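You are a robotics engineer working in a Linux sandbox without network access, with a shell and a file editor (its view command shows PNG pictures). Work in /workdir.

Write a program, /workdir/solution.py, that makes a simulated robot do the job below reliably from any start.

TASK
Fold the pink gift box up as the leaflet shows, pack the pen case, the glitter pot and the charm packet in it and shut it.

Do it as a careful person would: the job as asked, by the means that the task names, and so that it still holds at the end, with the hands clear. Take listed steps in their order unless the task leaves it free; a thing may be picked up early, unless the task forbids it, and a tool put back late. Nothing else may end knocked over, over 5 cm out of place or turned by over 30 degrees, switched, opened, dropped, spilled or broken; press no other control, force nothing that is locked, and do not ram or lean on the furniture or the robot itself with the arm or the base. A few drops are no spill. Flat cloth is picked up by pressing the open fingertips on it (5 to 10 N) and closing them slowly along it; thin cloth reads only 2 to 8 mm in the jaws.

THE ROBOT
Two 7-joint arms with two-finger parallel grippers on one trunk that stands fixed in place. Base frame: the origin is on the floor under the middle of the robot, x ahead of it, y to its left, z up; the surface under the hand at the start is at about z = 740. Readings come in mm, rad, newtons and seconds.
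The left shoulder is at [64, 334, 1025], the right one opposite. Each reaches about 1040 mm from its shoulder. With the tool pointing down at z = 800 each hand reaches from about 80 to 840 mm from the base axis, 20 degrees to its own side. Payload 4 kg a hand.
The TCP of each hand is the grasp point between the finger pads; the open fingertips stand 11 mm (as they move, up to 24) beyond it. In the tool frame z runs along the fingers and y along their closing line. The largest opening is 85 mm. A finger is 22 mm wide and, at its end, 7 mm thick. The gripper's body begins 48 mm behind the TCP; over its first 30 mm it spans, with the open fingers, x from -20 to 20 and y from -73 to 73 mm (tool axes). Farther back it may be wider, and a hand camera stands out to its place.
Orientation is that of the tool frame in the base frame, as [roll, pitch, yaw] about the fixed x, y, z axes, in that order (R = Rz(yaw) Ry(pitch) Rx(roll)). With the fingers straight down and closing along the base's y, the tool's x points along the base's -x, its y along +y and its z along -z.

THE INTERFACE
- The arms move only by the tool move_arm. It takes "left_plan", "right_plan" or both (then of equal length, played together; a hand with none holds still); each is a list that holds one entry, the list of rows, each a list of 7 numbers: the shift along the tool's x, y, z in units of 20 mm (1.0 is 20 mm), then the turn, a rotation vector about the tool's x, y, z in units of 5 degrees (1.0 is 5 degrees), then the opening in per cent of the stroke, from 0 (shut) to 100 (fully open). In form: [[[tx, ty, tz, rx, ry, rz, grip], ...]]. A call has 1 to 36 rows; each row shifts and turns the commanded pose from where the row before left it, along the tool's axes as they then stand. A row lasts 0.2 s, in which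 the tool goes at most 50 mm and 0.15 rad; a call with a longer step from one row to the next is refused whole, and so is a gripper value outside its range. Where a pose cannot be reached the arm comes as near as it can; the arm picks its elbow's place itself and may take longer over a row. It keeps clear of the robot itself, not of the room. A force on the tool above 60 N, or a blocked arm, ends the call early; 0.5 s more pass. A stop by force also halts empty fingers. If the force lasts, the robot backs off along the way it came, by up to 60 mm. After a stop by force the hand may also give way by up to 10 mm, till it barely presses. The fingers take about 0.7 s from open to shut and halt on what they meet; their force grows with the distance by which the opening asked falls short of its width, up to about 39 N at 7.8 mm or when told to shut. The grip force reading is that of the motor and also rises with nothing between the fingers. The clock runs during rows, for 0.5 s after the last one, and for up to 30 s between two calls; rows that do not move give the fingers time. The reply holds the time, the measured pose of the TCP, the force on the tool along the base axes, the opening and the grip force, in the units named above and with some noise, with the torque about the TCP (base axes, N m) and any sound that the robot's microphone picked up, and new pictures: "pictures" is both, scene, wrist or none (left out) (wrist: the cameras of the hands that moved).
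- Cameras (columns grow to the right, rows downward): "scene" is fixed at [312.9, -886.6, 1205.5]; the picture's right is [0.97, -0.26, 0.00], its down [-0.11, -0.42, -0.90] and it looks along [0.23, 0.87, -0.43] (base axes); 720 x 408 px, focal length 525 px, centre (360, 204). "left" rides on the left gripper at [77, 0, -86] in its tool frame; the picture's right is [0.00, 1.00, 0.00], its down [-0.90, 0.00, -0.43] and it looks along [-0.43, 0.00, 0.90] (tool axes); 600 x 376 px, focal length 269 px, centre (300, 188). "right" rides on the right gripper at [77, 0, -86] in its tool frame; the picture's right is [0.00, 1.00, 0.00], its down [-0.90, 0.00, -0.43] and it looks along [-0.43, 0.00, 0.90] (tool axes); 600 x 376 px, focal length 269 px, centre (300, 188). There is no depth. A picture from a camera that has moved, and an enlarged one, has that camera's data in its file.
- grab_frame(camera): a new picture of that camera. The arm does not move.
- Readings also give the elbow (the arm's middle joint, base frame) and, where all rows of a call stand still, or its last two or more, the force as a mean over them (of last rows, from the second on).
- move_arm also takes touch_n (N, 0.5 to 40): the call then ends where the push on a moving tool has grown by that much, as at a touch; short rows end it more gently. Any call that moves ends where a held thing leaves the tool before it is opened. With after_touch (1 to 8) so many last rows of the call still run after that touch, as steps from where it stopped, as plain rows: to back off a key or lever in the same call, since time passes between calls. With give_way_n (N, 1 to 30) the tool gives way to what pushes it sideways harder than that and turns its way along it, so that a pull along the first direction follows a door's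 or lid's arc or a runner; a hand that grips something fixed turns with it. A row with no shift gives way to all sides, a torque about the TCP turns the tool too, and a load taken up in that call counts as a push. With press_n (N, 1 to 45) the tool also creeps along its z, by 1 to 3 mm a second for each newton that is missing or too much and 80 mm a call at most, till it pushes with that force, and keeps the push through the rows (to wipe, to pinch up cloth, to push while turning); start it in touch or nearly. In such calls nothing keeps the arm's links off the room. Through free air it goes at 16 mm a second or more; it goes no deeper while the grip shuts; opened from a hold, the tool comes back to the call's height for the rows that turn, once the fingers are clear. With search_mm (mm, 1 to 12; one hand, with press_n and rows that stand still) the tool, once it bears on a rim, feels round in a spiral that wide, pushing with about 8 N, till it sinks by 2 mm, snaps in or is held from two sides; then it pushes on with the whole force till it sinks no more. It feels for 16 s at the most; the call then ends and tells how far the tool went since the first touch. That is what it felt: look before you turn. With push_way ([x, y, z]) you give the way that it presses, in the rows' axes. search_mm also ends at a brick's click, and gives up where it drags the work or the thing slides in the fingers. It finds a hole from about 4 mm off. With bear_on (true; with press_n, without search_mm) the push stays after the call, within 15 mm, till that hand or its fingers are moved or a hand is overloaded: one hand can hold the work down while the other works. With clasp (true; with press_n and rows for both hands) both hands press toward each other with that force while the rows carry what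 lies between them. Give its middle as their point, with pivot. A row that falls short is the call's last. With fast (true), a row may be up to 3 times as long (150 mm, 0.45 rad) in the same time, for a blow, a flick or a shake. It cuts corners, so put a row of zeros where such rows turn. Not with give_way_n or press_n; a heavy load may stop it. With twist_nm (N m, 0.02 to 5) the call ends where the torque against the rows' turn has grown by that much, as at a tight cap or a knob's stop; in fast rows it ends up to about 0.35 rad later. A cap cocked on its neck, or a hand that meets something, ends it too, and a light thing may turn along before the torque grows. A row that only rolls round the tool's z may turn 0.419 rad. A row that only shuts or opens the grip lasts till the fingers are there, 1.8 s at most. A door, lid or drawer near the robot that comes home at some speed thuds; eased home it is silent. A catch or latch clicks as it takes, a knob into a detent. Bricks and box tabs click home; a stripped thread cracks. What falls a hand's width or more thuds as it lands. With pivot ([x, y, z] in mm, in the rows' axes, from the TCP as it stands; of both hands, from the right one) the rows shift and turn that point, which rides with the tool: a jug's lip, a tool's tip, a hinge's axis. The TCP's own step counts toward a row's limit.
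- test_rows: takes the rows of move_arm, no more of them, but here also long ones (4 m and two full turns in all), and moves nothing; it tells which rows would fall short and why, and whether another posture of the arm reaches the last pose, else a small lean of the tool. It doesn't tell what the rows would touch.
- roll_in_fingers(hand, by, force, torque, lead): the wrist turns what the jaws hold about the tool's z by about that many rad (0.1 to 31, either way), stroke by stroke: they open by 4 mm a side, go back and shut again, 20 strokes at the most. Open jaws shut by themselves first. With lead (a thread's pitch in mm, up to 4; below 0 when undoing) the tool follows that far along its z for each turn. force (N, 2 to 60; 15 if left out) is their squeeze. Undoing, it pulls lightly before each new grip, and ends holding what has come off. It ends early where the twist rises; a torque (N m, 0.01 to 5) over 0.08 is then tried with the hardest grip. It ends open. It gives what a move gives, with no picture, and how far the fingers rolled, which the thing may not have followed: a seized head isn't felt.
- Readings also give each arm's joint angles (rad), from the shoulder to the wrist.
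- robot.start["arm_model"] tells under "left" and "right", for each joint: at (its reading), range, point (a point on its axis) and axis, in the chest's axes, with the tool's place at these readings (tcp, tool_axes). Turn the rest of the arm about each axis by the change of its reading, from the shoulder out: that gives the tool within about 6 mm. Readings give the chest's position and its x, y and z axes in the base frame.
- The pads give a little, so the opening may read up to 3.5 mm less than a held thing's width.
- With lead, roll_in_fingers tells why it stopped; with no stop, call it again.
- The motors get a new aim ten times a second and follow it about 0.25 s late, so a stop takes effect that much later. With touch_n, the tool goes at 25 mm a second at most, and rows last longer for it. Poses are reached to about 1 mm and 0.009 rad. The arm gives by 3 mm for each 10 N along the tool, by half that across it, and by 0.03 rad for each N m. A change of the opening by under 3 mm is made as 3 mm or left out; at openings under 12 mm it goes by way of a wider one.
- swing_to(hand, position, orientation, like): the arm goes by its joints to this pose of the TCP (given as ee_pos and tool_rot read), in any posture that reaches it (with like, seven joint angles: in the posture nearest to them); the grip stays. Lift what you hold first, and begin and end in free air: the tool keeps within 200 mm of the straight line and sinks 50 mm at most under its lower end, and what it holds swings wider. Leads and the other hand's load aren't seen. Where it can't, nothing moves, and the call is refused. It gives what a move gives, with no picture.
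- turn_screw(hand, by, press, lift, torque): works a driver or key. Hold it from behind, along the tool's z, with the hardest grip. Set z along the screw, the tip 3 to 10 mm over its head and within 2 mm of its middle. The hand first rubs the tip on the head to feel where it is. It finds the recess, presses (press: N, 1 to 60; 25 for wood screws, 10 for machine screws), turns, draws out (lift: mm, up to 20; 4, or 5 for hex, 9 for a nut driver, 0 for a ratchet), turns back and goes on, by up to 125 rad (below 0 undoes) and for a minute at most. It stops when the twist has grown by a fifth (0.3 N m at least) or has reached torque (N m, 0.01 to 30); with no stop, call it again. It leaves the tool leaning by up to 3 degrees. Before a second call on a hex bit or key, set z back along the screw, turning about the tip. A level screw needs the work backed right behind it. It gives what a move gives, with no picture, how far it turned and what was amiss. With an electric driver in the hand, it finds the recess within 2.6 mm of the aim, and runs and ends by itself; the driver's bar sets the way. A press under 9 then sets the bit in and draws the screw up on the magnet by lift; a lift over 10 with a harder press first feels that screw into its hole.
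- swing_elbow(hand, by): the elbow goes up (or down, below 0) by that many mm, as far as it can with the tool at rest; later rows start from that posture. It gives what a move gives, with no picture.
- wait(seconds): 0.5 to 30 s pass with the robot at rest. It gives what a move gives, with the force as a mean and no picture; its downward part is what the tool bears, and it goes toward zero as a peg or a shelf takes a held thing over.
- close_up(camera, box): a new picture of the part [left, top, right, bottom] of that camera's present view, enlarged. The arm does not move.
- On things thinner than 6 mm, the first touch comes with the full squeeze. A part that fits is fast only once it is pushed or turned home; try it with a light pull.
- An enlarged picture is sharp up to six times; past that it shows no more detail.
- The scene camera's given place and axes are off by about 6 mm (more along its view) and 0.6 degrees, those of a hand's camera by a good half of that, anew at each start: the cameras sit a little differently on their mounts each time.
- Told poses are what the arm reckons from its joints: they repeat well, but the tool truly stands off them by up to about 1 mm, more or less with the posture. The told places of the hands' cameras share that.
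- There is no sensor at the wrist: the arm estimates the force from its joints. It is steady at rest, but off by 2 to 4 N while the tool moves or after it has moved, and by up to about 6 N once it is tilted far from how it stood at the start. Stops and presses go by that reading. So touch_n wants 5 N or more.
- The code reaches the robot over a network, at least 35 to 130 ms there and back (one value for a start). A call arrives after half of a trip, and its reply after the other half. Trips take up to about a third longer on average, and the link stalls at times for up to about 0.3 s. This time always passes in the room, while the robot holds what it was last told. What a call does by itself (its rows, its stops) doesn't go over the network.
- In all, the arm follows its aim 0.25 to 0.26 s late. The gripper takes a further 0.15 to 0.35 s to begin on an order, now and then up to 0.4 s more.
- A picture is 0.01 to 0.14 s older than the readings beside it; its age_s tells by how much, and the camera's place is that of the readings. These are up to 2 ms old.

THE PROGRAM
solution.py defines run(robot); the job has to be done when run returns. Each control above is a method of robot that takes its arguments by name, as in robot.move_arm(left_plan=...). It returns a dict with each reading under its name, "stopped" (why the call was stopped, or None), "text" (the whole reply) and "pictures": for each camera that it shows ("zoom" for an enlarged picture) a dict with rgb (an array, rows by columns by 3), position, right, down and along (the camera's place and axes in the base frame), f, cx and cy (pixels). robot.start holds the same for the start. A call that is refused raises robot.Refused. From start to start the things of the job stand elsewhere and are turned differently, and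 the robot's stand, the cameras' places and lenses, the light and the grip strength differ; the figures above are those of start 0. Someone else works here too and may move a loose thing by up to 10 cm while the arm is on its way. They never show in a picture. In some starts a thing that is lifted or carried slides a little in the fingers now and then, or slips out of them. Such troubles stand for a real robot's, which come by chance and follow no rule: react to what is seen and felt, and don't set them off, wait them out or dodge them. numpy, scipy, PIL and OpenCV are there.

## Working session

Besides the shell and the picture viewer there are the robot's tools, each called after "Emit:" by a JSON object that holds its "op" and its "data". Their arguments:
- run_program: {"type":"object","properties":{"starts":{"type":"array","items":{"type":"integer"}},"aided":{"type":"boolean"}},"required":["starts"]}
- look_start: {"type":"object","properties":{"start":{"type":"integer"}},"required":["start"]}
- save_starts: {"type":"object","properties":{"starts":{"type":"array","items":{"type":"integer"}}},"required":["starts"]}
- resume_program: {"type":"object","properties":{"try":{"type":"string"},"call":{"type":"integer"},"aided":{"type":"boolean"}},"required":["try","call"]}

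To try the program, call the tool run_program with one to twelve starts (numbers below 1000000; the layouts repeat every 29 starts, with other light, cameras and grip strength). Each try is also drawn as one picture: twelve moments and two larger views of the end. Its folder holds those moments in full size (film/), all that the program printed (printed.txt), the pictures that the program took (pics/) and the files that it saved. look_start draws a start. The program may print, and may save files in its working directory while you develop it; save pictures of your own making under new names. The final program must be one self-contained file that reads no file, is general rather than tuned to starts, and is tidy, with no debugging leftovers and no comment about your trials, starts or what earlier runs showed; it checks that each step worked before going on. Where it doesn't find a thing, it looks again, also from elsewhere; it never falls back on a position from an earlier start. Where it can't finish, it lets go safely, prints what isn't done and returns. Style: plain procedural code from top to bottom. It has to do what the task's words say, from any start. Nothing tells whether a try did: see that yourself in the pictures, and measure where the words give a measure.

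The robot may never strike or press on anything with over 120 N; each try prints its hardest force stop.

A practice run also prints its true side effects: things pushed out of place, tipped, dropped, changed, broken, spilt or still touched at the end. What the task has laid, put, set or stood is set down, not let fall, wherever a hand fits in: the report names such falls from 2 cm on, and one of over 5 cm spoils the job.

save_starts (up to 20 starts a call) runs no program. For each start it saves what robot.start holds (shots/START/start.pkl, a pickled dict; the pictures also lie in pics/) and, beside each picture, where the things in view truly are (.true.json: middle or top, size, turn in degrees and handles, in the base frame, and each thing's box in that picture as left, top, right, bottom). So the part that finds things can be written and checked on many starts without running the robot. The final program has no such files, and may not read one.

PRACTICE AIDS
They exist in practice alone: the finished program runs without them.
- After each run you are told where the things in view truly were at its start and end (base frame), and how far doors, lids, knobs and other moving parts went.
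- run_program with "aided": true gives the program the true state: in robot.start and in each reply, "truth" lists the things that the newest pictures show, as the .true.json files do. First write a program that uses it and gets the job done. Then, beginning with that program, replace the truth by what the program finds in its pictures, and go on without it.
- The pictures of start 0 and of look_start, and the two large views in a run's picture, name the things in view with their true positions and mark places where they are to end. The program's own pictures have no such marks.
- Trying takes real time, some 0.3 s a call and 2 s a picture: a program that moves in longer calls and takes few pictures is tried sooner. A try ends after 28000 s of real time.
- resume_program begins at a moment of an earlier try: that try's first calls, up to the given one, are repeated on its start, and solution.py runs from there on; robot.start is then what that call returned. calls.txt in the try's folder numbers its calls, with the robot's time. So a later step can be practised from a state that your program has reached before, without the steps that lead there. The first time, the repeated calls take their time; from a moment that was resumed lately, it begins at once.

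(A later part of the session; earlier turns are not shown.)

```bash
cd /workdir; cat src/p2.py
```

```text
# ---------------------------------------------------------------- seeing

def true_colours(rgb):
    """The picture with its grain smoothed, most in the dark, and the tinted black level taken off."""
    sharp, smooth = (cv2.GaussianBlur(rgb.astype(np.float32), (0, 0), blur) for blur in (0.7, 2.0))
    black = np.float32(np.percentile(smooth, 0.5, axis=(0, 1)))
    dark = (smooth - black).max(axis=2, keepdims=True) < 25
    return np.maximum(np.where(dark, smooth, sharp) - black, 0) * 255 / (255 - black)


def make_view(picture, hand=None):
    """A picture's camera data, and which of its pixels have which of the job's colours.

    Its "evidence" is positive on the thing sought, at first the box, and negative on the ground."""
    view = {
        "hand": hand,
        "mount": mount.get(hand, np.zeros(6)),
        "position": np.array(picture["position"]),
        "axes": np.array([picture["right"], picture["down"], picture["along"]]),
        "f": picture["f"],
        "centre": np.array([picture["cx"], picture["cy"]]) - 0.5,
        "size": picture["rgb"].shape[:2],
    }
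    rgb = true_colours(picture["rgb"]) * np.exp(warmth.get(hand, 0.0) * np.float32([-1, 0, 0.42]))
    if hand:
        rgb[silhouette(view, finger_solids(hand)) > 0] = 0
    red, green, blue = cv2.split(rgb)
    r = (red - green) / (red + green + 20)
    b = (blue - green) / (blue + green + 20)
    lit = rgb.max(axis=2) > 28
    glare, sunlit = green > 222, (green > 130) & (b > -0.11) & (b < -0.05)
    reddest = np.select([glare, sunlit], [-0.018, 0.01], -0.005)
    table = lit & (r > -0.17) & (r < reddest) & (b > -0.28) & (b < 0.02)
    bluish = np.median((b - r)[table]) + 0.08 if table.any() else 0.1
    teal = (r < -0.2) & (b > 0.7 * r) | (green > 100) & (r < -0.04) & (b - r > bluish)
    table &= ~teal
    pink = (r > np.where(lit, 0.018, 0.12)) & (b > -0.05 - 0.3 * r) & (b < 0.6 * r + 0.023)
    return {
        **view,
        "lit": lit,
        "tint": np.dstack([r, b]),
        "colour": rgb - rgb.mean(axis=2, keepdims=True),
        "table": table,
        "pink": pink,
        "evidence": pink.astype(np.float32) - table,
        "teal": teal,
        "purple": (r > 0.015) & (b > np.where(green > 100, 0.05, 0.2)) & (b > 0.9 * r),
        "yellow": lit & (r > reddest) & (b < -0.06 - 0.8 * np.abs(r)),
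    }


def colour_cast(view):
    """How much warmer than in plain light the green table looks; below 0 if colder."""
    pixels = project(view, np.array([[(x, y, TABLE) for x in range(340, 660, 8)] for y in range(-450, 351, 8)]))
    redness = sample(view["tint"][..., 0], pixels)[sample(view["lit"], pixels) > 0.9]
    table = 2.15 * float(np.percentile(redness, 20)) if redness.size else -0.17
    return table - min(max(table, -0.21), -0.13)


def finger_solids(hand):
    """The corners of the hand's finger pads, which mirror the colours around them."""
    position, axes, _ = measured(hand)
    gap = opening(hand)
    pad = prism(strip(-12, 12, 6), 45) + (fingertip_depth(gap) - 45) * Z
    return [position + (pad + side * (gap / 2 + 5) * V) @ axes.T for side in BOTH]


def project(view, points):
    axes = Rotation.from_rotvec(view["mount"][3:], degrees=True).as_matrix() @ view["axes"]
    seen = (points - view["position"]) @ axes.T - view["mount"][:3]
    return view["centre"] + view["f"] * seen[..., :2] / np.maximum(seen[..., 2:], 20.0)


def sample(image, pixels):
    """The image's values at rows of pixel positions; zero outside it."""
    return cv2.remap(image.astype(np.float32), np.float32(pixels), None, cv2.INTER_LINEAR)


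def silhouette(view, solids):
    mask = np.zeros(view["size"], np.uint8)
    for solid in solids:
        hull = cv2.convexHull(np.int32(np.round(16 * project(view, solid))))
        cv2.fillConvexPoly(mask, hull, 1, shift=4)
    return mask


def outline_points(view, solids):
    """Points along the solids' joint outline, as blends of their corners, and the outward normals."""
    corners = project(view, np.vstack(solids))
    blends, normals, first = [], [], 0
    for solid in solids:
        own = corners[first:first + len(solid)]
        hull = first + cv2.convexHull(np.float32(own), returnPoints=False).ravel()
        for i, j in zip(hull, np.roll(hull, -1)):
            edge = corners[j] - corners[i]
            count = min(int(np.linalg.norm(edge) / 3 + 0.5), 100)
            for share in (np.arange(count) + 0.5) / max(count, 1):
                blend = np.zeros(len(corners))
                blend[[i, j]] = 1 - share, share
                blends.append(blend)
                normals.append(unit(np.array([edge[1], -edge[0]])))
        first += len(solid)
    blends, normals = np.reshape(blends, (-1, len(corners))), np.reshape(normals, (-1, 2))
    if len(blends):
        beside = [blends @ corners + offset * normals for offset in (2.5, 5, 8)]
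        free = sample(1 - silhouette(view, solids), beside).min(axis=0) > 0.9
        blends, normals = blends[free], normals[free]
    return blends, normals


def match_edges(view, solids, reach):
    """Seek the picture's edge within `reach` pixels of each outline point.

    Gives the points that found one, their normals, the edges' places along those normals, and
    how many points the picture bears out and contradicts where they lie now."""
    blends, normals = outline_points(view, solids)
    if not len(blends):
        return blends, normals, np.zeros(0), 0, 0
    pixels = blends @ project(view, np.vstack(solids))

    def across(image, offsets):
        return sample(view[image], pixels[:, None] + np.atleast_2d(offsets)[..., None] * normals[:, None])

    offsets = np.arange(-reach - 3, reach + 3.1, 0.5)
    profile = across("evidence", offsets)
    sums = np.cumsum(profile, axis=1)
    inside = (sums[:, 5:-7] + profile[:, :-12] - sums[:, :-12]) / 6
    outside = (sums[:, 12:] - sums[:, 6:-6]) / 6
    offsets = offsets[6:-6]
    strength = np.where((inside > 0.2) & (outside < -0.5), inside - outside - 0.02 * np.abs(offsets), -9)
    found = strength.max(axis=1) > -9
    edges = offsets[strength.argmax(axis=1)]

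    # The edge lies where the colour has changed halfway.
    colours = across("colour", edges[:, None] + np.arange(-4.75, 5, 0.5))
    colours -= colours[:, -3:].mean(axis=1, keepdims=True)
    change = colours[:, :3].mean(axis=1, keepdims=True)
    shares = np.sum(colours * change, axis=2) / (np.sum(change ** 2, axis=2) + 1e-6)
    edges += np.clip(0.5 * np.clip(shares, 0, 1).sum(axis=1) - 5, -2.5, 2.5)

    within, beyond = across("evidence", [-3.5, 3.5]).T
    goes_on = (beyond > 0.6) & (np.abs(np.diff(across("tint", [-3.5, 3.5]), axis=1)).sum(axis=(1, 2)) < 0.04)
    agreed, denied = np.sum((within > 0.2) & (beyond < -0.5)), np.sum((within < -0.5) | goes_on)
    return blends[found], normals[found], ((pixels * normals).sum(axis=1) + edges)[found], agreed, denied


def fit(state, spreads, shape, views, calibrate=False):
    """Adjust the state's entries named in `spreads` till the shape's outline lies on the pictures'.

    With `calibrate`, the hand cameras' mounts are adjusted as well. Gives the new state, the
    views, and each view's counts of outline points borne out and contradicted."""
    def unpack(x):
        trial = {**state, **{key: state[key] + spreads[key] * x[i] for i, key in enumerate(spreads)}}
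        mounts = dict(zip(BOTH, x[len(spreads):].reshape(-1, 6) * [3.0, 3.0, 6.0, 0.4, 0.4, 0.4]))
        seen = [{**view, "mount": mounts.get(view["hand"], view["mount"])} for view in views]
        return trial, seen, [place(trial, solid) for solid in shape(trial)]

    def misfit(x):
        _, seen, solids = unpack(x)
        corners = np.vstack(solids)
        gaps = [((blends @ project(view, corners)) * normals).sum(axis=1) - targets
                for view, (blends, normals, targets, _, _) in zip(seen, matches)]
        return np.concatenate([0.6 * np.arcsinh(np.concatenate(gaps) / 0.7), x])

    x = np.zeros(len(spreads) + 12 * calibrate)
    for reach in (14, 8, 4, 3):
        _, seen, solids = unpack(x)
        matches = [match_edges(view, solids, reach) for view in seen]
        x = least_squares(misfit, x, max_nfev=12).x
    return *unpack(x)[:2], np.array([match[3:] for match in matches])


def scan(state, layers, reach, pitch, turns):
    """The place, on a grid around the state's, at which the layers' points gather the most evidence.

    A layer is a view, a map of it and points in the thing's own frame."""
    steps = np.arange(-reach, reach + 1, pitch)
    shifts = np.array([[(dx, dy, 0.0)] for dx in steps for dy in steps])
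    best, best_score = state, -np.inf
    for yaw in state["yaw"] + np.array(turns, float):
        scores = sum(sample(image, project(view, place({**state, "yaw": yaw}, points) + shifts)).mean(axis=1)
                     for view, image, points in layers)
        if scores.max() > best_score:
            dx, dy, _ = shifts[scores.argmax(), 0]
            best, best_score = {**state, "x": state["x"] + dx, "y": state["y"] + dy, "yaw": yaw}, scores.max()
    return best


def scan_box(views, reach, turns):
    points = np.vstack([mix * solid[:len(solid) // 2] + (1 - mix) * solid.mean(axis=0)
                        for solid in box_solids(box) for mix in (0.4, 0.85)])
    box.update(scan(box, [(view, view["evidence"], points) for view in views], reach, 10, turns))


def scan_creases(views, ranges):
    """Set the named creases to those of their angles at which the box covers the pictures' pink best."""
    def score(angles):
        solids = [place(box, solid) for solid in box_solids({**box, **dict(zip(ranges, angles))})]
        cover = sum(np.sum(view["evidence"][silhouette(view, solids) > 0]) for view in views)
        return cover - 0.5 * sum(abs(angle - box[name]) for name, angle in zip(ranges, angles))

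    box.update(zip(ranges, map(float, max(itertools.product(*ranges.values()), key=score))))


def fit_box(views, calibrate=False):
    """Refine the box's place and its bent creases; tells whether the pictures bear the result out."""
    spreads = {"x": 20.0, "y": 20.0, "yaw": 10.0, **{name: 3.0 for name in PANELS if box[name]}}
    state, views, counts = fit(box, spreads, box_solids, views, calibrate)
    agreed, denied = counts.T
    if agreed.sum() < 50 or np.any(denied > 0.25 * agreed + 10):
        return False
    box.update(state)
    for view in views:
        mount[view["hand"]][:] = view["mount"]
    return True


def locate_box(views):
    """Find the box where it was, or else near by, and the creases in doubt; tells whether that worked."""
    before = dict(box)
    for searches in (0, 2):
        for _ in range(max(searches, 1)):
            if searches:
                scan_box(views, 120, range(-40, 41, 4))
            for ranges in doubts:
                scan_creases(views, ranges)
        if fit_box(views):
            doubts.clear()
            felt.update({hand: force(hand) for hand in BOTH})
            return True
        box.update(before)
    return False


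def item_view(view, colour):
    """The view with evidence for a small thing, which may lie on the table or in the box.

    Labels and glare leave parts of such a thing without its colour, so those count a little."""
    covered = silhouette(view, [place(box, solid) for solid in box_solids(box)])
    margin = np.ones((9, 9))
    card, redness = view["pink"] & (cv2.dilate(covered, margin) > 0), view["tint"][..., 0]
    if card.any():
        card &= redness > 0.45 * np.median(redness[card])
    ground = card | view["table"] & (cv2.erode(covered, margin) == 0)
    evidence = np.select([view[colour], ground, ~view["lit"]], [1.0, -1.0, -0.55], 0.4)
    rival = np.any([view[other] for other, _ in ITEMS.values() if other != colour], axis=0)
    return {**view, "ground": ground, "rival": rival, "evidence": evidence.astype(np.float32)}


def item_likeness(name, state, views):
    """How well the pictures show a thing of the item's colour and size lying free here; 0 if they don't."""
    colour, corners = ITEMS[name]
    counts = np.zeros(8)
    for view in views:
        inside, near, far = (silhouette(view, [place(state, corners + np.sign(corners) * [grown, grown, 0])]) > 0
                             for grown in (0, 5, 16))
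        around = far & ~near
        counts += [np.sum(inside & mask) for mask in (True, view[colour], view["rival"], view["evidence"] > 0)] \
            + [np.sum(around & mask) for mask in (True, view[colour], view["ground"], view["evidence"] < 0)]
    area, coloured, rival, filled, border, spilt, ground, free = counts
    if coloured > max(0.05 * area, rival, 6 * spilt) and filled > 0.55 * area and min(free, 2 * ground) > 0.65 * border:
        return filled / area + ground / border - 3 * spilt / coloured
    return 0.0


def patches(view, colour, largest):
    """The area and the place on the table of each patch of that colour, up to the largest area."""
    _, _, stats, centres = cv2.connectedComponentsWithStats(view[colour].astype(np.uint8))
    rays = np.c_[(centres - view["centre"]) / view["f"], np.ones(len(centres))] @ view["axes"]
    depths = (TABLE + 15 - view["position"][2]) / np.minimum(rays[:, 2], -0.05)
    areas = stats[:, cv2.CC_STAT_AREA] * (depths / view["f"]) ** 2 / np.maximum(-rays[:, 2], 0.05)
    places = view["position"] + depths[:, None] * rays
    return [(area, x, y) for area, (x, y, _) in zip(areas[1:], places[1:]) if 60 < area < largest]


def spot_item(name, near, reach, views):
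    """The item's place within `reach` of a given one, or None if the pictures don't show it."""
    colour, corners = ITEMS[name]
    length, width, height = corners.max(axis=0)
    is_round = len(corners) > 8
    rim = np.array([heading(angle) for angle in range(0, 360, 15)])
    if not is_round:
        rim /= np.abs(rim).max(axis=1, keepdims=True)
    inside = np.vstack([rim * [length - inset, width - inset, 0] + height * Z for inset in (2.5, 9)])
    around = rim * [length + 9, width + 9, 0] + height / 2 * Z
    views = [item_view(view, colour) for view in views]
    layers = [(view, view["evidence"] - 1.4 * view["rival"], inside) for view in views]
    layers += [(view, view["ground"], around) for view in views]
    turns = [0] if is_round else range(-90, 90, 5) if length > width else range(-45, 45, 9)
    spreads = {"x": 10.0, "y": 10.0} if is_round else {"x": 10.0, "y": 10.0, "yaw": 8.0}
    candidates = [(area, x, y) for view in views for area, x, y in patches(view, colour, 12 * length * width)
                  if np.hypot(x - near["x"], y - near["y"]) < reach]
    best, best_likeness = None, 0.0
    for _, x, y in sorted(candidates, reverse=True)[:8]:
        state = scan({**near, "x": x, "y": y}, layers, length, 4, turns)
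        state = fit(state, spreads, lambda _: [corners], views)[0]
        likeness = item_likeness(name, state, views)
        if likeness > best_likeness:
            best, best_likeness = state, likeness
    return best


def table_edge(views):
    """The x of the table's front edge before the box."""
    ahead = box["x"] - np.arange(100.0, 400.0, 2.0)
    lanes = np.array([[(x, box["y"] + dy, TABLE) for x in ahead] for dy in range(-200, 201, 20)])
    green = np.max([sample(view["table"], project(view, lanes)) for view in views], axis=0) > 0.5
    green = cv2.erode(green.astype(np.uint8), np.ones((1, 5)))
    ends = [ahead[np.flatnonzero(lane)[-1]] - 4 for lane in green if lane.any()]
    if len(ends) < 5:
        raise Trouble("the table's edge is not to be seen")
    return np.median(ends)
```

```bash
cd /workdir; cat src/p3.py src/p5.py
```

```text
# ---------------------------------------------------------------- moving

def tool(camera, way=U, lean=0.0):
    """Tool axes with the fingers down, the camera toward one side and the wrist leaning toward `way`."""
    z = -cos(lean) * Z - sin(lean) * unit(way)
    x = unit(camera - z * (camera @ z))
    return turn(Z, box["yaw"]) @ np.column_stack([x, np.cross(z, x), z])


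def outward(hand, lean=0.0):
    """Tool axes with the camera and the wrist on the hand's own side, clear of the other hand."""
    return tool(hand * V, hand * V, lean)


def tip(point, axes, x=0.0, y=0.0, width=0.0):
    """The pose that brings the place (x, y) of the fingers' end to a point of the box frame."""
    return place(box, point) - axes @ [x, y, fingertip_depth(width)], axes, width


def against(point, way, axes):
    """The pose in which the shut fingertips, going along `way`, have just reached the point."""
    along = np.abs(turn(Z, box["yaw"]) @ way @ axes)
    return tip(np.asarray(point) - way * (11 * along[0] + 7 * along[1]), axes)


def shifted(hand, shift=(0, 0, 0), width=None):
    """The hand's commanded pose, shifted along the box frame's axes."""
    position, axes, opening = aim[hand]
    return position + turn(Z, box["yaw"]) @ shift, axes, opening if width is None else width


def measured(hand):
    axes = Rotation.from_euler("xyz", reading[f"{NAME[hand]}_tool_rot"]).as_matrix()
    return np.array(reading[f"{NAME[hand]}_ee_pos"]), axes, aim[hand][2] if hand in aim else STROKE


def force(hand):
    """The force on the tool along the box frame's axes."""
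    return np.array(reading[f"{NAME[hand]}_contact_force"]) @ turn(Z, box["yaw"])


def opening(hand):
    return reading[f"{NAME[hand]}_gripper_width"]


def note(reply):
    clicks = reading.get("clicks", 0) + reply["text"].count("click")
    reading.update(reply, clicks=clicks)


def stations(hand, poses, step):
    """The poses, one for each row, that take the hand through the given ones in straight lines."""
    path = [aim[hand]]
    for goal, goal_axes, width in poses:
        position, axes, _ = path[-1]
        twist = Rotation.from_matrix(axes.T @ goal_axes).as_rotvec(degrees=True)
        count = int(np.ceil(max(np.linalg.norm(goal - position) / step, np.linalg.norm(twist) / 8, 1)))
        path += [(position + share * (goal - position),
                  axes @ Rotation.from_rotvec(share * twist, degrees=True).as_matrix(), width)
                 for share in np.arange(1, count + 1) / count]
    return path[1:]


def row_to(hand, pose):
    position, axes, _ = aim[hand]
    aim[hand] = pose
    twist = Rotation.from_matrix(axes.T @ pose[1]).as_rotvec(degrees=True)
    return np.r_[axes.T @ (pose[0] - position) / 20, twist / 5, 100 * pose[2] / STROKE].round(6).tolist()


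def move_hands(paths, step=40, still=0, **options):
    """Take each hand through its poses, at most `step` a row, and rest for `still` rows.

    Card that merely brushes both fingers passes for a lost grip, so the move goes on after such a stop."""
    paths = {hand: stations(hand, poses, step) for hand, poses in paths.items()}
    length = max(map(len, paths.values())) + still
    paths = {hand: path + path[-1:] * (length - len(path)) for hand, path in paths.items()}
    for first in range(0, length, 36):
        plans = {f"{NAME[hand]}_plan": [[row_to(hand, pose) for pose in path[first:first + 36]]]
                 for hand, path in paths.items()}
        note(robot.move_arm(**plans, pictures="none", **options))
        if reading["stopped"] or "out of reach" in reading["text"]:
            meant = {hand: paths.get(hand, [aim[hand]] * length) for hand in BOTH}
            aim.update({hand: measured(hand) for hand in BOTH})
            lost = re.search(r"row (\d+).*held thing left", reading["stopped"] or "")
            if not lost:
                raise Trouble(f"a move ended early: {reading['stopped'] or 'out of reach'}")
            done = min(first + int(lost[1]), length - 1)
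            return move_hands({hand: path[done:] for hand, path in meant.items()}, step=step, still=2, **options)


def move(hand, poses, **options):
    move_hands({hand: poses}, **options)


def wait(seconds):
    note(robot.wait(seconds=seconds))


def arm_tool(hand, joints):
    """The TCP's position and the tool's axes at these joint angles."""
    model = robot.start["arm_model"][NAME[hand]]
    position, axes = np.array(model["tcp"]), np.array(model["tool_axes"]).T
    bends = Rotation.from_rotvec(np.array(model["axis"]) * (joints - model["at"])[:, None]).as_matrix()
    for bend, point in zip(bends[::-1], model["point"][::-1]):
        position, axes = point + bend @ (position - point), bend @ axes
    chest = np.array(robot.start["chest axes"]).T
    return robot.start["chest position"] + chest @ position, chest @ axes


def posture(hand, pose):
    """Joint angles for the pose, elbow up and away from the limits, and how badly they serve."""
    low, high = np.array(robot.start["arm_model"][NAME[hand]]["range"]).T

    def misfit(joints):
        position, axes = arm_tool(hand, joints)
        twist = Rotation.from_matrix(axes @ pose[1].T).as_rotvec()
        strain = ((2 * joints - low - high) / (high - low)) ** 6
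        return np.r_[(position - pose[0]) / 10, 30 * twist, 0.3 * joints[2], 0.3 * strain]

    best = min((least_squares(misfit, [0.6, 0.4, 0, 1.5, 0, 1.2, roll], bounds=(low, high), max_nfev=40)
                for roll in (-2, 2)), key=lambda result: result.cost)
    return best.x, best.cost


def rise(hand, height=130):
    """Draw the hand straight up till its fingertips are that high over the table."""
    lift = TABLE + height + 24 - aim[hand][0][2]
    if lift > 5:
        move(hand, [shifted(hand, lift * Z)])


def travel(hand, pose):
    """Swing the empty hand through free air to a pose high over the table."""
    if np.allclose(np.c_[pose[:2]], np.c_[aim[hand][:2]], atol=0.01) and pose[2] == aim[hand][2]:
        return
    rise(hand)
    if abs(pose[2] - aim[hand][2]) > 1:
        move(hand, [shifted(hand, width=pose[2])])
    try:
        note(robot.swing_to(hand=NAME[hand], position=pose[0].tolist(), like=posture(hand, pose)[0].tolist(),
                            orientation=Rotation.from_matrix(pose[1]).as_euler("xyz").tolist()))
    except robot.Refused as refusal:
        raise Trouble(f"the {NAME[hand]} arm has no way there: {refusal}")
    aim[hand] = pose
    if reading["stopped"]:
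        aim.update({hand: measured(hand) for hand in BOTH})
        raise Trouble(f"a swing ended early: {reading['stopped']}")


def take_views(hands):
    return [make_view(robot.grab_frame(camera=NAME[hand])["pictures"][NAME[hand]], hand) for hand in hands]


def go_to_look(hands, u, aside=110):
    """Bring the hands high over their own sides of the box, their cameras on the place u along it."""
    square = turn(Z, -box["yaw"])
    for hand in hands:
        rise(hand)
    for hand in sorted(hands, key=lambda hand: hand * (aim[hand][0][1] - box["y"])):
        travel(hand, tip(u * U + square @ [0, hand * aside, 260], square @ outward(hand, 7 + aside / 14)))


def look(hands, u, aside=110):
    """Find the box anew, from other places too if need be. Tells how far it lies from where it was."""
    before = dict(box)
    for further in (0, -70, 70):
        go_to_look(hands, u + further, aside)
        if locate_box(take_views(hands)):
            return np.linalg.norm(local(before, place(box, [100, 0, 0])) - [100, 0, 0])
    raise Trouble("the box is not to be made out")


def look_at_held(hand, u):
    if look([hand], u) > 15:
        raise Trouble("the box has been moved")


def come_down(hand, above, pose):
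    """Bring the working hand gently to the held box, which must not have been pushed since the last look."""
    move(hand, [above])
    move(hand, [pose], still=2, touch_n=10)
    if np.linalg.norm((force(-hand) - felt[-hand])[:2]) > 8:
        raise Trouble("the box has been pushed")


def hold(hand, point, axes, push, u):
    """Press the shut fingertips on a point of the box with that force, then look with the other hand."""
    point = np.array(point, float)
    travel(hand, against(point * [1, 1, 0] + 130 * Z, -Z, axes))
    move(hand, [against(point + 6 * Z, -Z, axes)], still=2, touch_n=10)
    rest = force(hand)
    move(hand, [against(point - 9 * Z, -Z, axes)], step=3, still=2)
    for share in (0.7, 1.0, 1.0):
        correction = 0.5 * (force(hand) - rest - share * push * Z)
        move(hand, [shifted(hand, np.clip(correction, -10, 10))], step=4, still=2)
    look_at_held(-hand, u)


def ease_off(hand):
    """Take a holding hand's force off along the way it was put on."""
    move(hand, [(measured(hand)[0] + 6 * Z, *aim[hand][1:])], step=8)


def let_go(hand):
    """Open fingers that hold something, take the hand's force off and lift the hand."""
    if opening(hand) > aim[hand][2] + 1:
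        move(hand, [shifted(hand, width=min(opening(hand) + 15, STROKE))], still=4)
    ease_off(hand)
    rise(hand)


def finish_holding(hand, u):
    """Take the working hand away, then the one that holds the box, and look at the result."""
    go_to_look([hand], u)
    let_go(-hand)
    look(BOTH, u)

# ---------------------------------------------------------------- the job

def attempt(what, step, *arguments):
    """Do a step, and do it again from a fresh look until its own check passes."""
    for slack in (2.5, 1, 1, 1, 1):
        try:
            if step is not bring_home:
                bring_home(slack)
            if step(*arguments):
                return
            print(f"{what}: not right yet")
        except Trouble as trouble:
            print(f"{what}: {trouble}")
            clear_hands()
            look_round()
    raise Trouble(f"could not {what}")


def clear_hands():
    """Let go with both hands and lift them, as far as that can be done."""
    for hand in BOTH:
        try:
            let_go(hand)
            rise(hand, 240)
        except Trouble as trouble:
            print(f"the {NAME[hand]} hand could not be lifted clear: {trouble}")


def run(the_robot):
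    global robot
    robot = the_robot
    note(robot.start)
    aim.update({hand: measured(hand) for hand in BOTH})
    try:
        views = survey()
        edge = table_edge(views)
        for name in ITEMS:
            find_item(name, views[2:])
        farthest = place(box, np.vstack(box_solids(box)))[:, 0].max()
        home.update(x=max(min(445, farthest - 310), edge + 195), y=clear_lane(box["y"]), yaw=0.0)
        attempt("set the blank square", bring_home)
        for hand in (RIGHT, LEFT):
            attempt(f"stand the {NAME[hand]} side up", fold_side, hand)
        for hand in (RIGHT, LEFT):
            attempt(f"turn the {NAME[hand]} ears in", fold_ears, hand)
        attempt("fold the front wall", fold_front)
        home.update(x=max(min(415, farthest - 340), edge + 80))
        attempt("draw the box nearer", bring_home)
        attempt("fold the back wall", fold_back_wall)
        hand = near_hand()
        attempt("crease one wing of the lid", fold_lid_panels, -hand, False)
        attempt("crease the other wing and the flap", fold_lid_panels, hand, True)
        attempt("set the box upright", set_upright)
        for name in ITEMS:
            attempt(f"pack the {name}", pack, name)
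        attempt("set the box square", bring_home)
        attempt("shut the lid", shut_lid)
    except (Trouble, robot.Refused) as trouble:
        print(f"Not done: {trouble}")
        clear_hands()
```

```bash
cd /workdir; sed -n 1,340p src/p4.py
```

```text
# ---------------------------------------------------------------- finding things and setting them out

def go_over(hand, x, y, height, camera):
    """Bring a hand over a place given in the base frame, its camera toward that heading."""
    travel(hand, tip(local(box, [x, y, TABLE + height]), tool(heading(camera - box["yaw"]))))


def side_views():
    for hand in BOTH:
        go_over(hand, box["x"] - 30, box["y"] + hand * 190, 260, 0)
    return take_views(BOTH)


def survey():
    """Find the blank, and from its outline in several pictures how the hand cameras really sit."""
    box.update(dict.fromkeys(PANELS, 0.0), x=480.0, y=0.0, yaw=0.0, tipped=0)
    first = {hand: robot.start["pictures"][NAME.get(hand, "scene")] for hand in (None, *BOTH)}
    warmth.update({hand: colour_cast(make_view(picture, hand)) for hand, picture in first.items()})
    scan_box([make_view(picture, hand) for hand, picture in first.items()], 260, range(-72, 73, 6))
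    for _ in range(3):
        go_to_look(BOTH, 60)
        views = take_views(BOTH)
        scan_box(views, 150, range(-40, 41, 4))
        views += side_views()
        if fit_box(views, calibrate=True):
            return views
    raise Trouble("the flat box is not to be found")


def find_item(name, views):
    """Note the item's place, from the given pictures or else from new ones around the box."""
    near = items.get(name, {"x": box["x"], "y": box["y"], "yaw": 0.0})
    found = spot_item(name, near, 550, views)
    side = LEFT if near["y"] > box["y"] else RIGHT
    lookouts = [(hand, x, box["y"] + hand * y, hand * camera) for hand in (side, -side)
                for x, y, camera in ((400, 280, 0), (520, 250, 0), (470, 260, -60), (330, 330, 20), (480, 380, -30))]
    for hand, x, y, camera in [(side, near["x"] - 20, near["y"], 0)] * (name in items) + lookouts:
        if not found:
            if np.linalg.norm(aim[-hand][0][:2] - [x, y]) < 280:
                go_to_look([-hand], 0, 300)
            go_over(hand, x, y, 250, camera)
            found = spot_item(name, {**near, "x": x, "y": y}, 400, take_views([hand]))
    if not found:
        raise Trouble(f"the {name} is not to be found")
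    items[name] = found


def room(points, but=None):
    """How far the nearest of some points of the base frame lies beside any item."""
    beside = [np.abs(local(state, points)) - ITEMS[name][1].max(axis=0) for name, state in items.items() if name != but]
    return np.linalg.norm(np.maximum(beside, 0)[..., :2], axis=-1).min()


def past_walls(points):
    """How far each point of the base frame lies outside the middle of the box's walls; below 0 inside."""
    return np.max(np.abs(local(box, points))[..., :2] - [73, 92], axis=-1)


def clear_lane(y):
    """The y nearest to the given one at which the fingers have room on both sides of the box."""
    corners = np.vstack([place(state, ITEMS[name][1]) for name, state in items.items()])
    sides = corners[past_walls(corners) > 0, 1]
    low = max(sides[sides < box["y"]], default=-np.inf) + 195
    high = min(sides[sides > box["y"]], default=np.inf) - 195
    return np.clip(y, low, high) if low < high else (low + high) / 2


def look_round():
    """Find the box and the things around it anew, and move the box's home out of their way."""
    if box["tipped"]:
        doubts.append(TIPPING)
    look(BOTH, 70)
    views = side_views()
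    for name, state in items.items():
        items[name] = spot_item(name, state, 150, views) or state
    home["y"] = clear_lane(home["y"])


def carry_poses(hand):
    """The hand's poses while it takes the box along to its home."""
    position, axes, width = aim[hand]
    count = int(np.hypot(home["x"] - box["x"], home["y"] - box["y"]) / 8 + abs(box["yaw"]) / 2) + 2
    stages = np.linspace(*([state[key] for key in home] for state in (box, home)), count + 1)[1:]
    return [(place(stage, local(box, position)), turn(Z, stage["yaw"] - box["yaw"]) @ axes, width)
            for stage in (dict(zip(home, values)) for values in stages)]


def at_home(slack):
    return all(abs(box[key] - home[key]) < slack * most for key, most in (("x", 10), ("y", 15), ("yaw", 4)))


def slide_blank():
    """Take the flat blank lightly by its side edges and slide it home."""
    u = max(range(-50, 51, 10), key=lambda u: min(50, room(place(box, [[u, 158, 0], [u, -158, 0]]))) + u / 20)
    for hand in BOTH:
        travel(hand, tip([u, hand * 156, 130], tool(U)))
    expected = place(box, [100, 0, 0])
    if not fit_box(take_views(BOTH)) or np.linalg.norm(place(box, [100, 0, 0]) - expected) > 15:
        raise Trouble("the blank has been moved")
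    move_hands({hand: [tip([u, hand * 156, 50], tool(U))] for hand in BOTH})
    move_hands({hand: [tip([u, hand * 156, 6], tool(U))] for hand in BOTH}, touch_n=10)
    move_hands({hand: [tip([u, hand * v, -1], tool(U)) for v in (156, 144)] for hand in BOTH}, step=4, still=1)
    move_hands({hand: carry_poses(hand) for hand in BOTH}, still=1)
    box.update(home)
    move_hands({hand: [shifted(hand, hand * 10 * V), shifted(hand, [0, hand * 10, 30])] for hand in BOTH}, step=8)


def slide_by_wall(hand, point, axes):
    """Pinch an upright wall at that point and slide the box home by it."""
    travel(hand, tip(point + 100 * Z, axes, width=30))
    move(hand, [tip(point, axes, width=30)], touch_n=10)
    move(hand, [shifted(hand, width=0)], still=3)
    if opening(hand) < 1:
        raise Trouble("the wall is not in the fingers")
    move(hand, carry_poses(hand), still=1)
    move(hand, [shifted(hand, width=30)], still=3)
    box.update(home)


def bring_home(slack=1.0):
    """Slide the box to its home, in the way that its state allows, unless it lies near enough."""
    if at_home(slack):
        return True
    if box["tipped"]:
        slide_by_wall(RIGHT, [76.5, 0, 0] + turn(V, box["back wall"]) @ [-41.5, -91.6, 28], tool(U))
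    elif reading["clicks"] >= 2:
        slide_by_wall(-near_hand(), [-73, 0, 30], outward(-near_hand()))
    elif box["right side"] >= 75:
        slide_by_wall(RIGHT, [0, -91.6, 30], tool(U))
    else:
        slide_blank()
    look_round()
    return at_home(slack)


# ---------------------------------------------------------------- folding

def near_hand():
    """The hand on whose side the box lies: it has the reach for the far end, the other for the near end."""
    return LEFT if box["y"] > 0 else RIGHT


def finger_at(crease, way, axes, out, up):
    """The pose with the fingers' side facing a crease, `out` from it along `way`, and their end `up` high."""
    return against(crease + out * way + (up + 7 * abs(axes[2, 1])) * Z, -way, axes)


def finger_arc(crease, axes, angles, radii):
    """The poses in which the fingers go up and round a crease that lies across the box, from before it."""
    return [finger_at(crease, -U, axes, radius * cos(angle), radius * sin(angle))
            for angle, radius in np.broadcast(angles, radii)]


def bite(hand, crease, way, length, axes):
    """Push the fingertips on a flat panel's edge hard enough to lift it by friction; gives the overlap."""
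    come_down(hand, *(finger_at(crease, way, axes, length + 6, up) for up in (60, 8)))
    rest, depth = force(hand), 7.0
    move(hand, [finger_at(crease, way, axes, out, -1.5) for out in (length + 6, length - depth)], step=4, still=2)
    for _ in range(4):
        felt = force(hand) - rest
        missing = 15 - (felt @ way - 0.4 * max(felt[2], 0))
        if missing < 2:
            break
        depth += np.clip(0.6 * missing, 2, 5)
        move(hand, [finger_at(crease, way, axes, length - depth, -1.5)], step=3, still=2)
    return depth


def bend_up(hand, name, along, length, axes, top, dwell):
    """Lift a panel by its edge, bend it to `top` and keep it there, so that the crease takes a set."""
    _, point, way, _ = PANELS[name]
    crease = np.array([*point, 0.0]) + along

    def swept(radius, angle, beside=0.0):
        return finger_at(crease, way, axes, radius * cos(angle) + beside * sin(angle),
                         radius * sin(angle) + beside * (1 - cos(angle)))

    if box[name] < 20:
        depth = bite(hand, crease, way, length, axes)
        move(hand, [swept(length - depth, angle) for angle in np.linspace(0, 45, 13)], step=10)
        move(hand, [finger_at(crease, way, axes, length + 4, up) for up in (0.7 * (length - depth), 1)], step=8)
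    else:
        come_down(hand, *(finger_at(crease, way, axes, length + 6, up) for up in (60, 2)))
    move(hand, [swept(length - 10, angle) for angle in np.linspace(2, 90, 16)], step=6)
    over = [swept(length - 10, angle, CARD / 2) for angle in np.linspace(92, top, 2 + int((top - 92) / 9))]
    move(hand, over, step=12)
    wait(dwell)
    move(hand, over[::-1] + [finger_at(crease, way, axes, 28, up) for up in (length - 5, 70)], step=15)


def bend_ear(hand, end, top):
    """Sweep the front (-1) or back (+1) ear of the hand's upright side inward.

    The fingers rise on the way, which keeps the ear's corner from digging into the card below."""
    def swept(angle, radius=40, up=14):
        return tip([end * (73.2 + radius * cos(angle)), hand * (91.6 - radius * sin(angle)), up], outward(hand))

    come_down(hand, swept(-75, 48, 74), swept(-75, 48))
    move(hand, [swept(angle, np.interp(angle, [60, 110], [44, 40]), np.interp(angle, [-20, 80, top], [8, 23, 14]))
                for angle in np.linspace(-60, top, 16)], step=15, touch_n=20)
    wait(7)
    move(hand, [swept(angle) for angle in np.linspace(top - 15, 45, 6)] + [swept(45, up=74)], step=20)


def fold_side(hand):
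    """Stand the hand's side up, while the other hand holds the base."""
    side, front_ear, back_ear = (f"{NAME[hand]} {part}" for part in ("side", "front ear", "back ear"))
    hold(-hand, [0, -hand * 25, CARD], outward(-hand, 20), 38, 0)
    if box[side] < 75:
        doubts.extend([{side: range(0, 111, 4)}, {front_ear: range(-60, 1, 5)}, {back_ear: range(-60, 1, 5)}])
        travel(hand, tip([0, hand * 150, 130], outward(hand)))
        bend_up(hand, side, 0 * U, 48, outward(hand), 175, 12)
        box.update({side: 88.0, front_ear: -40.0, back_ear: -40.0})
    finish_holding(hand, 0)
    return box[side] >= 75


def fold_ears(hand):
    """Turn the two ears of the hand's side in, while the other hand holds the base."""
    ears = {f"{NAME[hand]} front ear": (-1, 140), f"{NAME[hand]} back ear": (1, 138)}
    hold(-hand, [0, -hand * 25, CARD], outward(-hand, 20), 38, 0)
    for ear, (end, top) in ears.items():
        if doubts:
            look_at_held(hand, 0)
        if box[ear] < 82:
            doubts.append({ear: range(-60, 96, 5)})
            travel(hand, tip([0, hand * 150, 130], outward(hand)))
            bend_ear(hand, end, top)
            box[ear] = 92.0
    finish_holding(hand, 0)
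    return min(box[ear] for ear in ears) >= 82


def raise_front(hand, v):
    """Lift the front wall by the inner wall's edge till it stands and the inner wall points inward."""
    crease, axes = np.array([-76.7, v, 0.0]), tool(U)
    travel(hand, tip([-185, v, 130], axes))
    extent = -np.vstack(box_solids(box))[:, 0].min()
    if extent < 135:
        come_down(hand, *(finger_at(crease, -U, axes, 70, up) for up in (60, 3)))
        move(hand, finger_arc(crease, axes, np.linspace(5, 88, 15), 40), step=8)
        wait(6)
        move(hand, [finger_at(crease, -U, axes, 4, 64)], step=10)
        return
    if box["wall top"] < 15:
        depth = bite(hand, crease, -U, 100.3, axes)
        move(hand, finger_arc(crease, axes, np.r_[0:30:2, 30:59:4], 100.3 - depth), step=12)
        box.update({"front wall": 5.0, "wall top": 24.0})
        move(hand, [finger_at(crease, -U, axes, 108, up) for up in (60, 110)], step=15)
        locate_box(take_views([hand]))
    # The fingers start anew well below the edge, so that they cannot slip off it.
    angles = np.linspace(3, 114, 32)
    move(hand, [finger_at(crease, -U, axes, 108, up) for up in (60, 5)], touch_n=10)
    move(hand, finger_arc(crease, axes, angles, np.interp(angles, [3, 22, 51], [94, 78, 68])), step=10)


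def roll_inner_wall(hand, v):
    """Roll the inner wall down with one open finger, then pinch both walls so that the tabs pass."""
    def inner_pad(u, up, width):
        return tip([u, v, up], outward(hand), y=hand * width / 2, width=width)

    def rolled(angle, radius):
        u, up = -69.9 + radius * cos(angle) + 1.4 * sin(angle), 48.2 - radius * sin(angle) + 1.4 * cos(angle)
        return inner_pad(u, up, u + 84)

    move(hand, [tip([-32, v, 58], tool(U))], step=6)
    move(hand, [tip([-32, v, 58], tool(heading(hand * angle))) for angle in np.linspace(0, 90, 13)])
    move(hand, [inner_pad(-32, 58, width) for width in np.linspace(7, 56, 8)], still=2)
    move(hand, [inner_pad(-32, 54, 54)] + [rolled(angle, 37.5) for angle in np.linspace(0, 50, 11)], still=1)
    move(hand, [rolled(angle, radius) for angle, radius in np.linspace([53, 39], [66, 42], 6)], still=2)
    for u, width in ((-68, 19), (-71, 10), (-73, 0)):
        move(hand, [(tip([u, v, 9], outward(hand), width=15)[0], outward(hand), width)], step=3, still=3)
    if opening(hand) < 5:
        raise Trouble("the front wall is not in the fingers")


def press_tabs(hand, push):
    """Press on the front wall's top with that force, to drive the tabs into their slots."""
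    def over(up):
        return against([-73, hand * 60, up], -Z, outward(hand, 25))

    move(hand, [over(75), over(60)], still=3)
    rest = force(hand)
    for up in range(47, 26, -3):
        move(hand, [over(up)], step=3, still=2)
        if force(hand)[2] - rest[2] > push:
            break
    wait(3)
    move(hand, [over(75)], step=15)


def fold_front():
    """Stand the front wall up and roll the inner wall over the ears till both tabs click home."""
    hand = -near_hand()
    hold(-hand, [35, -hand * 25, CARD], outward(-hand, 25), 38, -40)
    try:
        raise_front(hand, hand * 25)
    finally:
        doubts.append({"front wall": (0, 12, 50, 90), "wall top": (0, 35, 60, 90), "inner wall": (0, 30, 60, 90)})
    roll_inner_wall(hand, hand * 25)
    ease_off(-hand)
    move(-hand, [shifted(-hand, 68 * Z)])
    for width in (9.3, 8.2, 10.4, 7.5, 11.2):
        # A loose pinch of the right width keeps the tabs over their slots and lets them slide.
        move(hand, [shifted(hand, width=width)], still=4)
        press_tabs(-hand, 36)
        if reading["clicks"] >= 2:
            break
        move(hand, [shifted(hand, width=0)], still=6)
    move(hand, [shifted(hand, width=16)], still=3)
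    if reading["clicks"] >= 2:
        press_tabs(-hand, 42)
    move(hand, [shifted(hand, width=34)], still=3)
    move(hand, [shifted(hand, 70 * Z)], step=10)
    box.update({"front wall": 90.0, "wall top": 90.0, "inner wall": 90.0})
    move(-hand, [shifted(-hand, [0, -hand * 70, 55])])
    look(BOTH, 0)
    return reading["clicks"] >= 2 and box["front wall"] >= 75


def tip_tray(hand):
    """Tip the tray up about the back wall's crease: at first by the front wall's face, then from below."""
    crease, axes = np.array([76.5, 0, 0]), tool(U)
    travel(hand, finger_at(crease, -U, axes, 175, 150))
    come_down(hand, *(finger_at(crease, -U, axes, 165, up) for up in (70, 20)))
    if box["back wall"] < 15:
        move(hand, finger_arc(crease, axes, np.linspace(8, 60, 27), 150), step=6, still=8)
        move(hand, [finger_at(crease, -U, axes, 168, up) for up in (100, 20)], step=12)
    angles = np.linspace(10, 91, 28)
    move(hand, finger_arc(crease, axes, angles, np.interp(angles, [10, 40], [147, 138])), step=10)
    wait(8)
    move(hand, finger_arc(crease, axes, np.linspace(85, 30, 12), np.linspace(138, 165, 12)), step=15)
    rise(hand, 200)


def fold_back_wall():
    """Fold the back wall against the ears, by holding it down and tipping the tray up to it.

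    Lifting the lid instead would bend the lid's own crease, which is the weaker. The box stays tipped."""
    hand = -near_hand()
```

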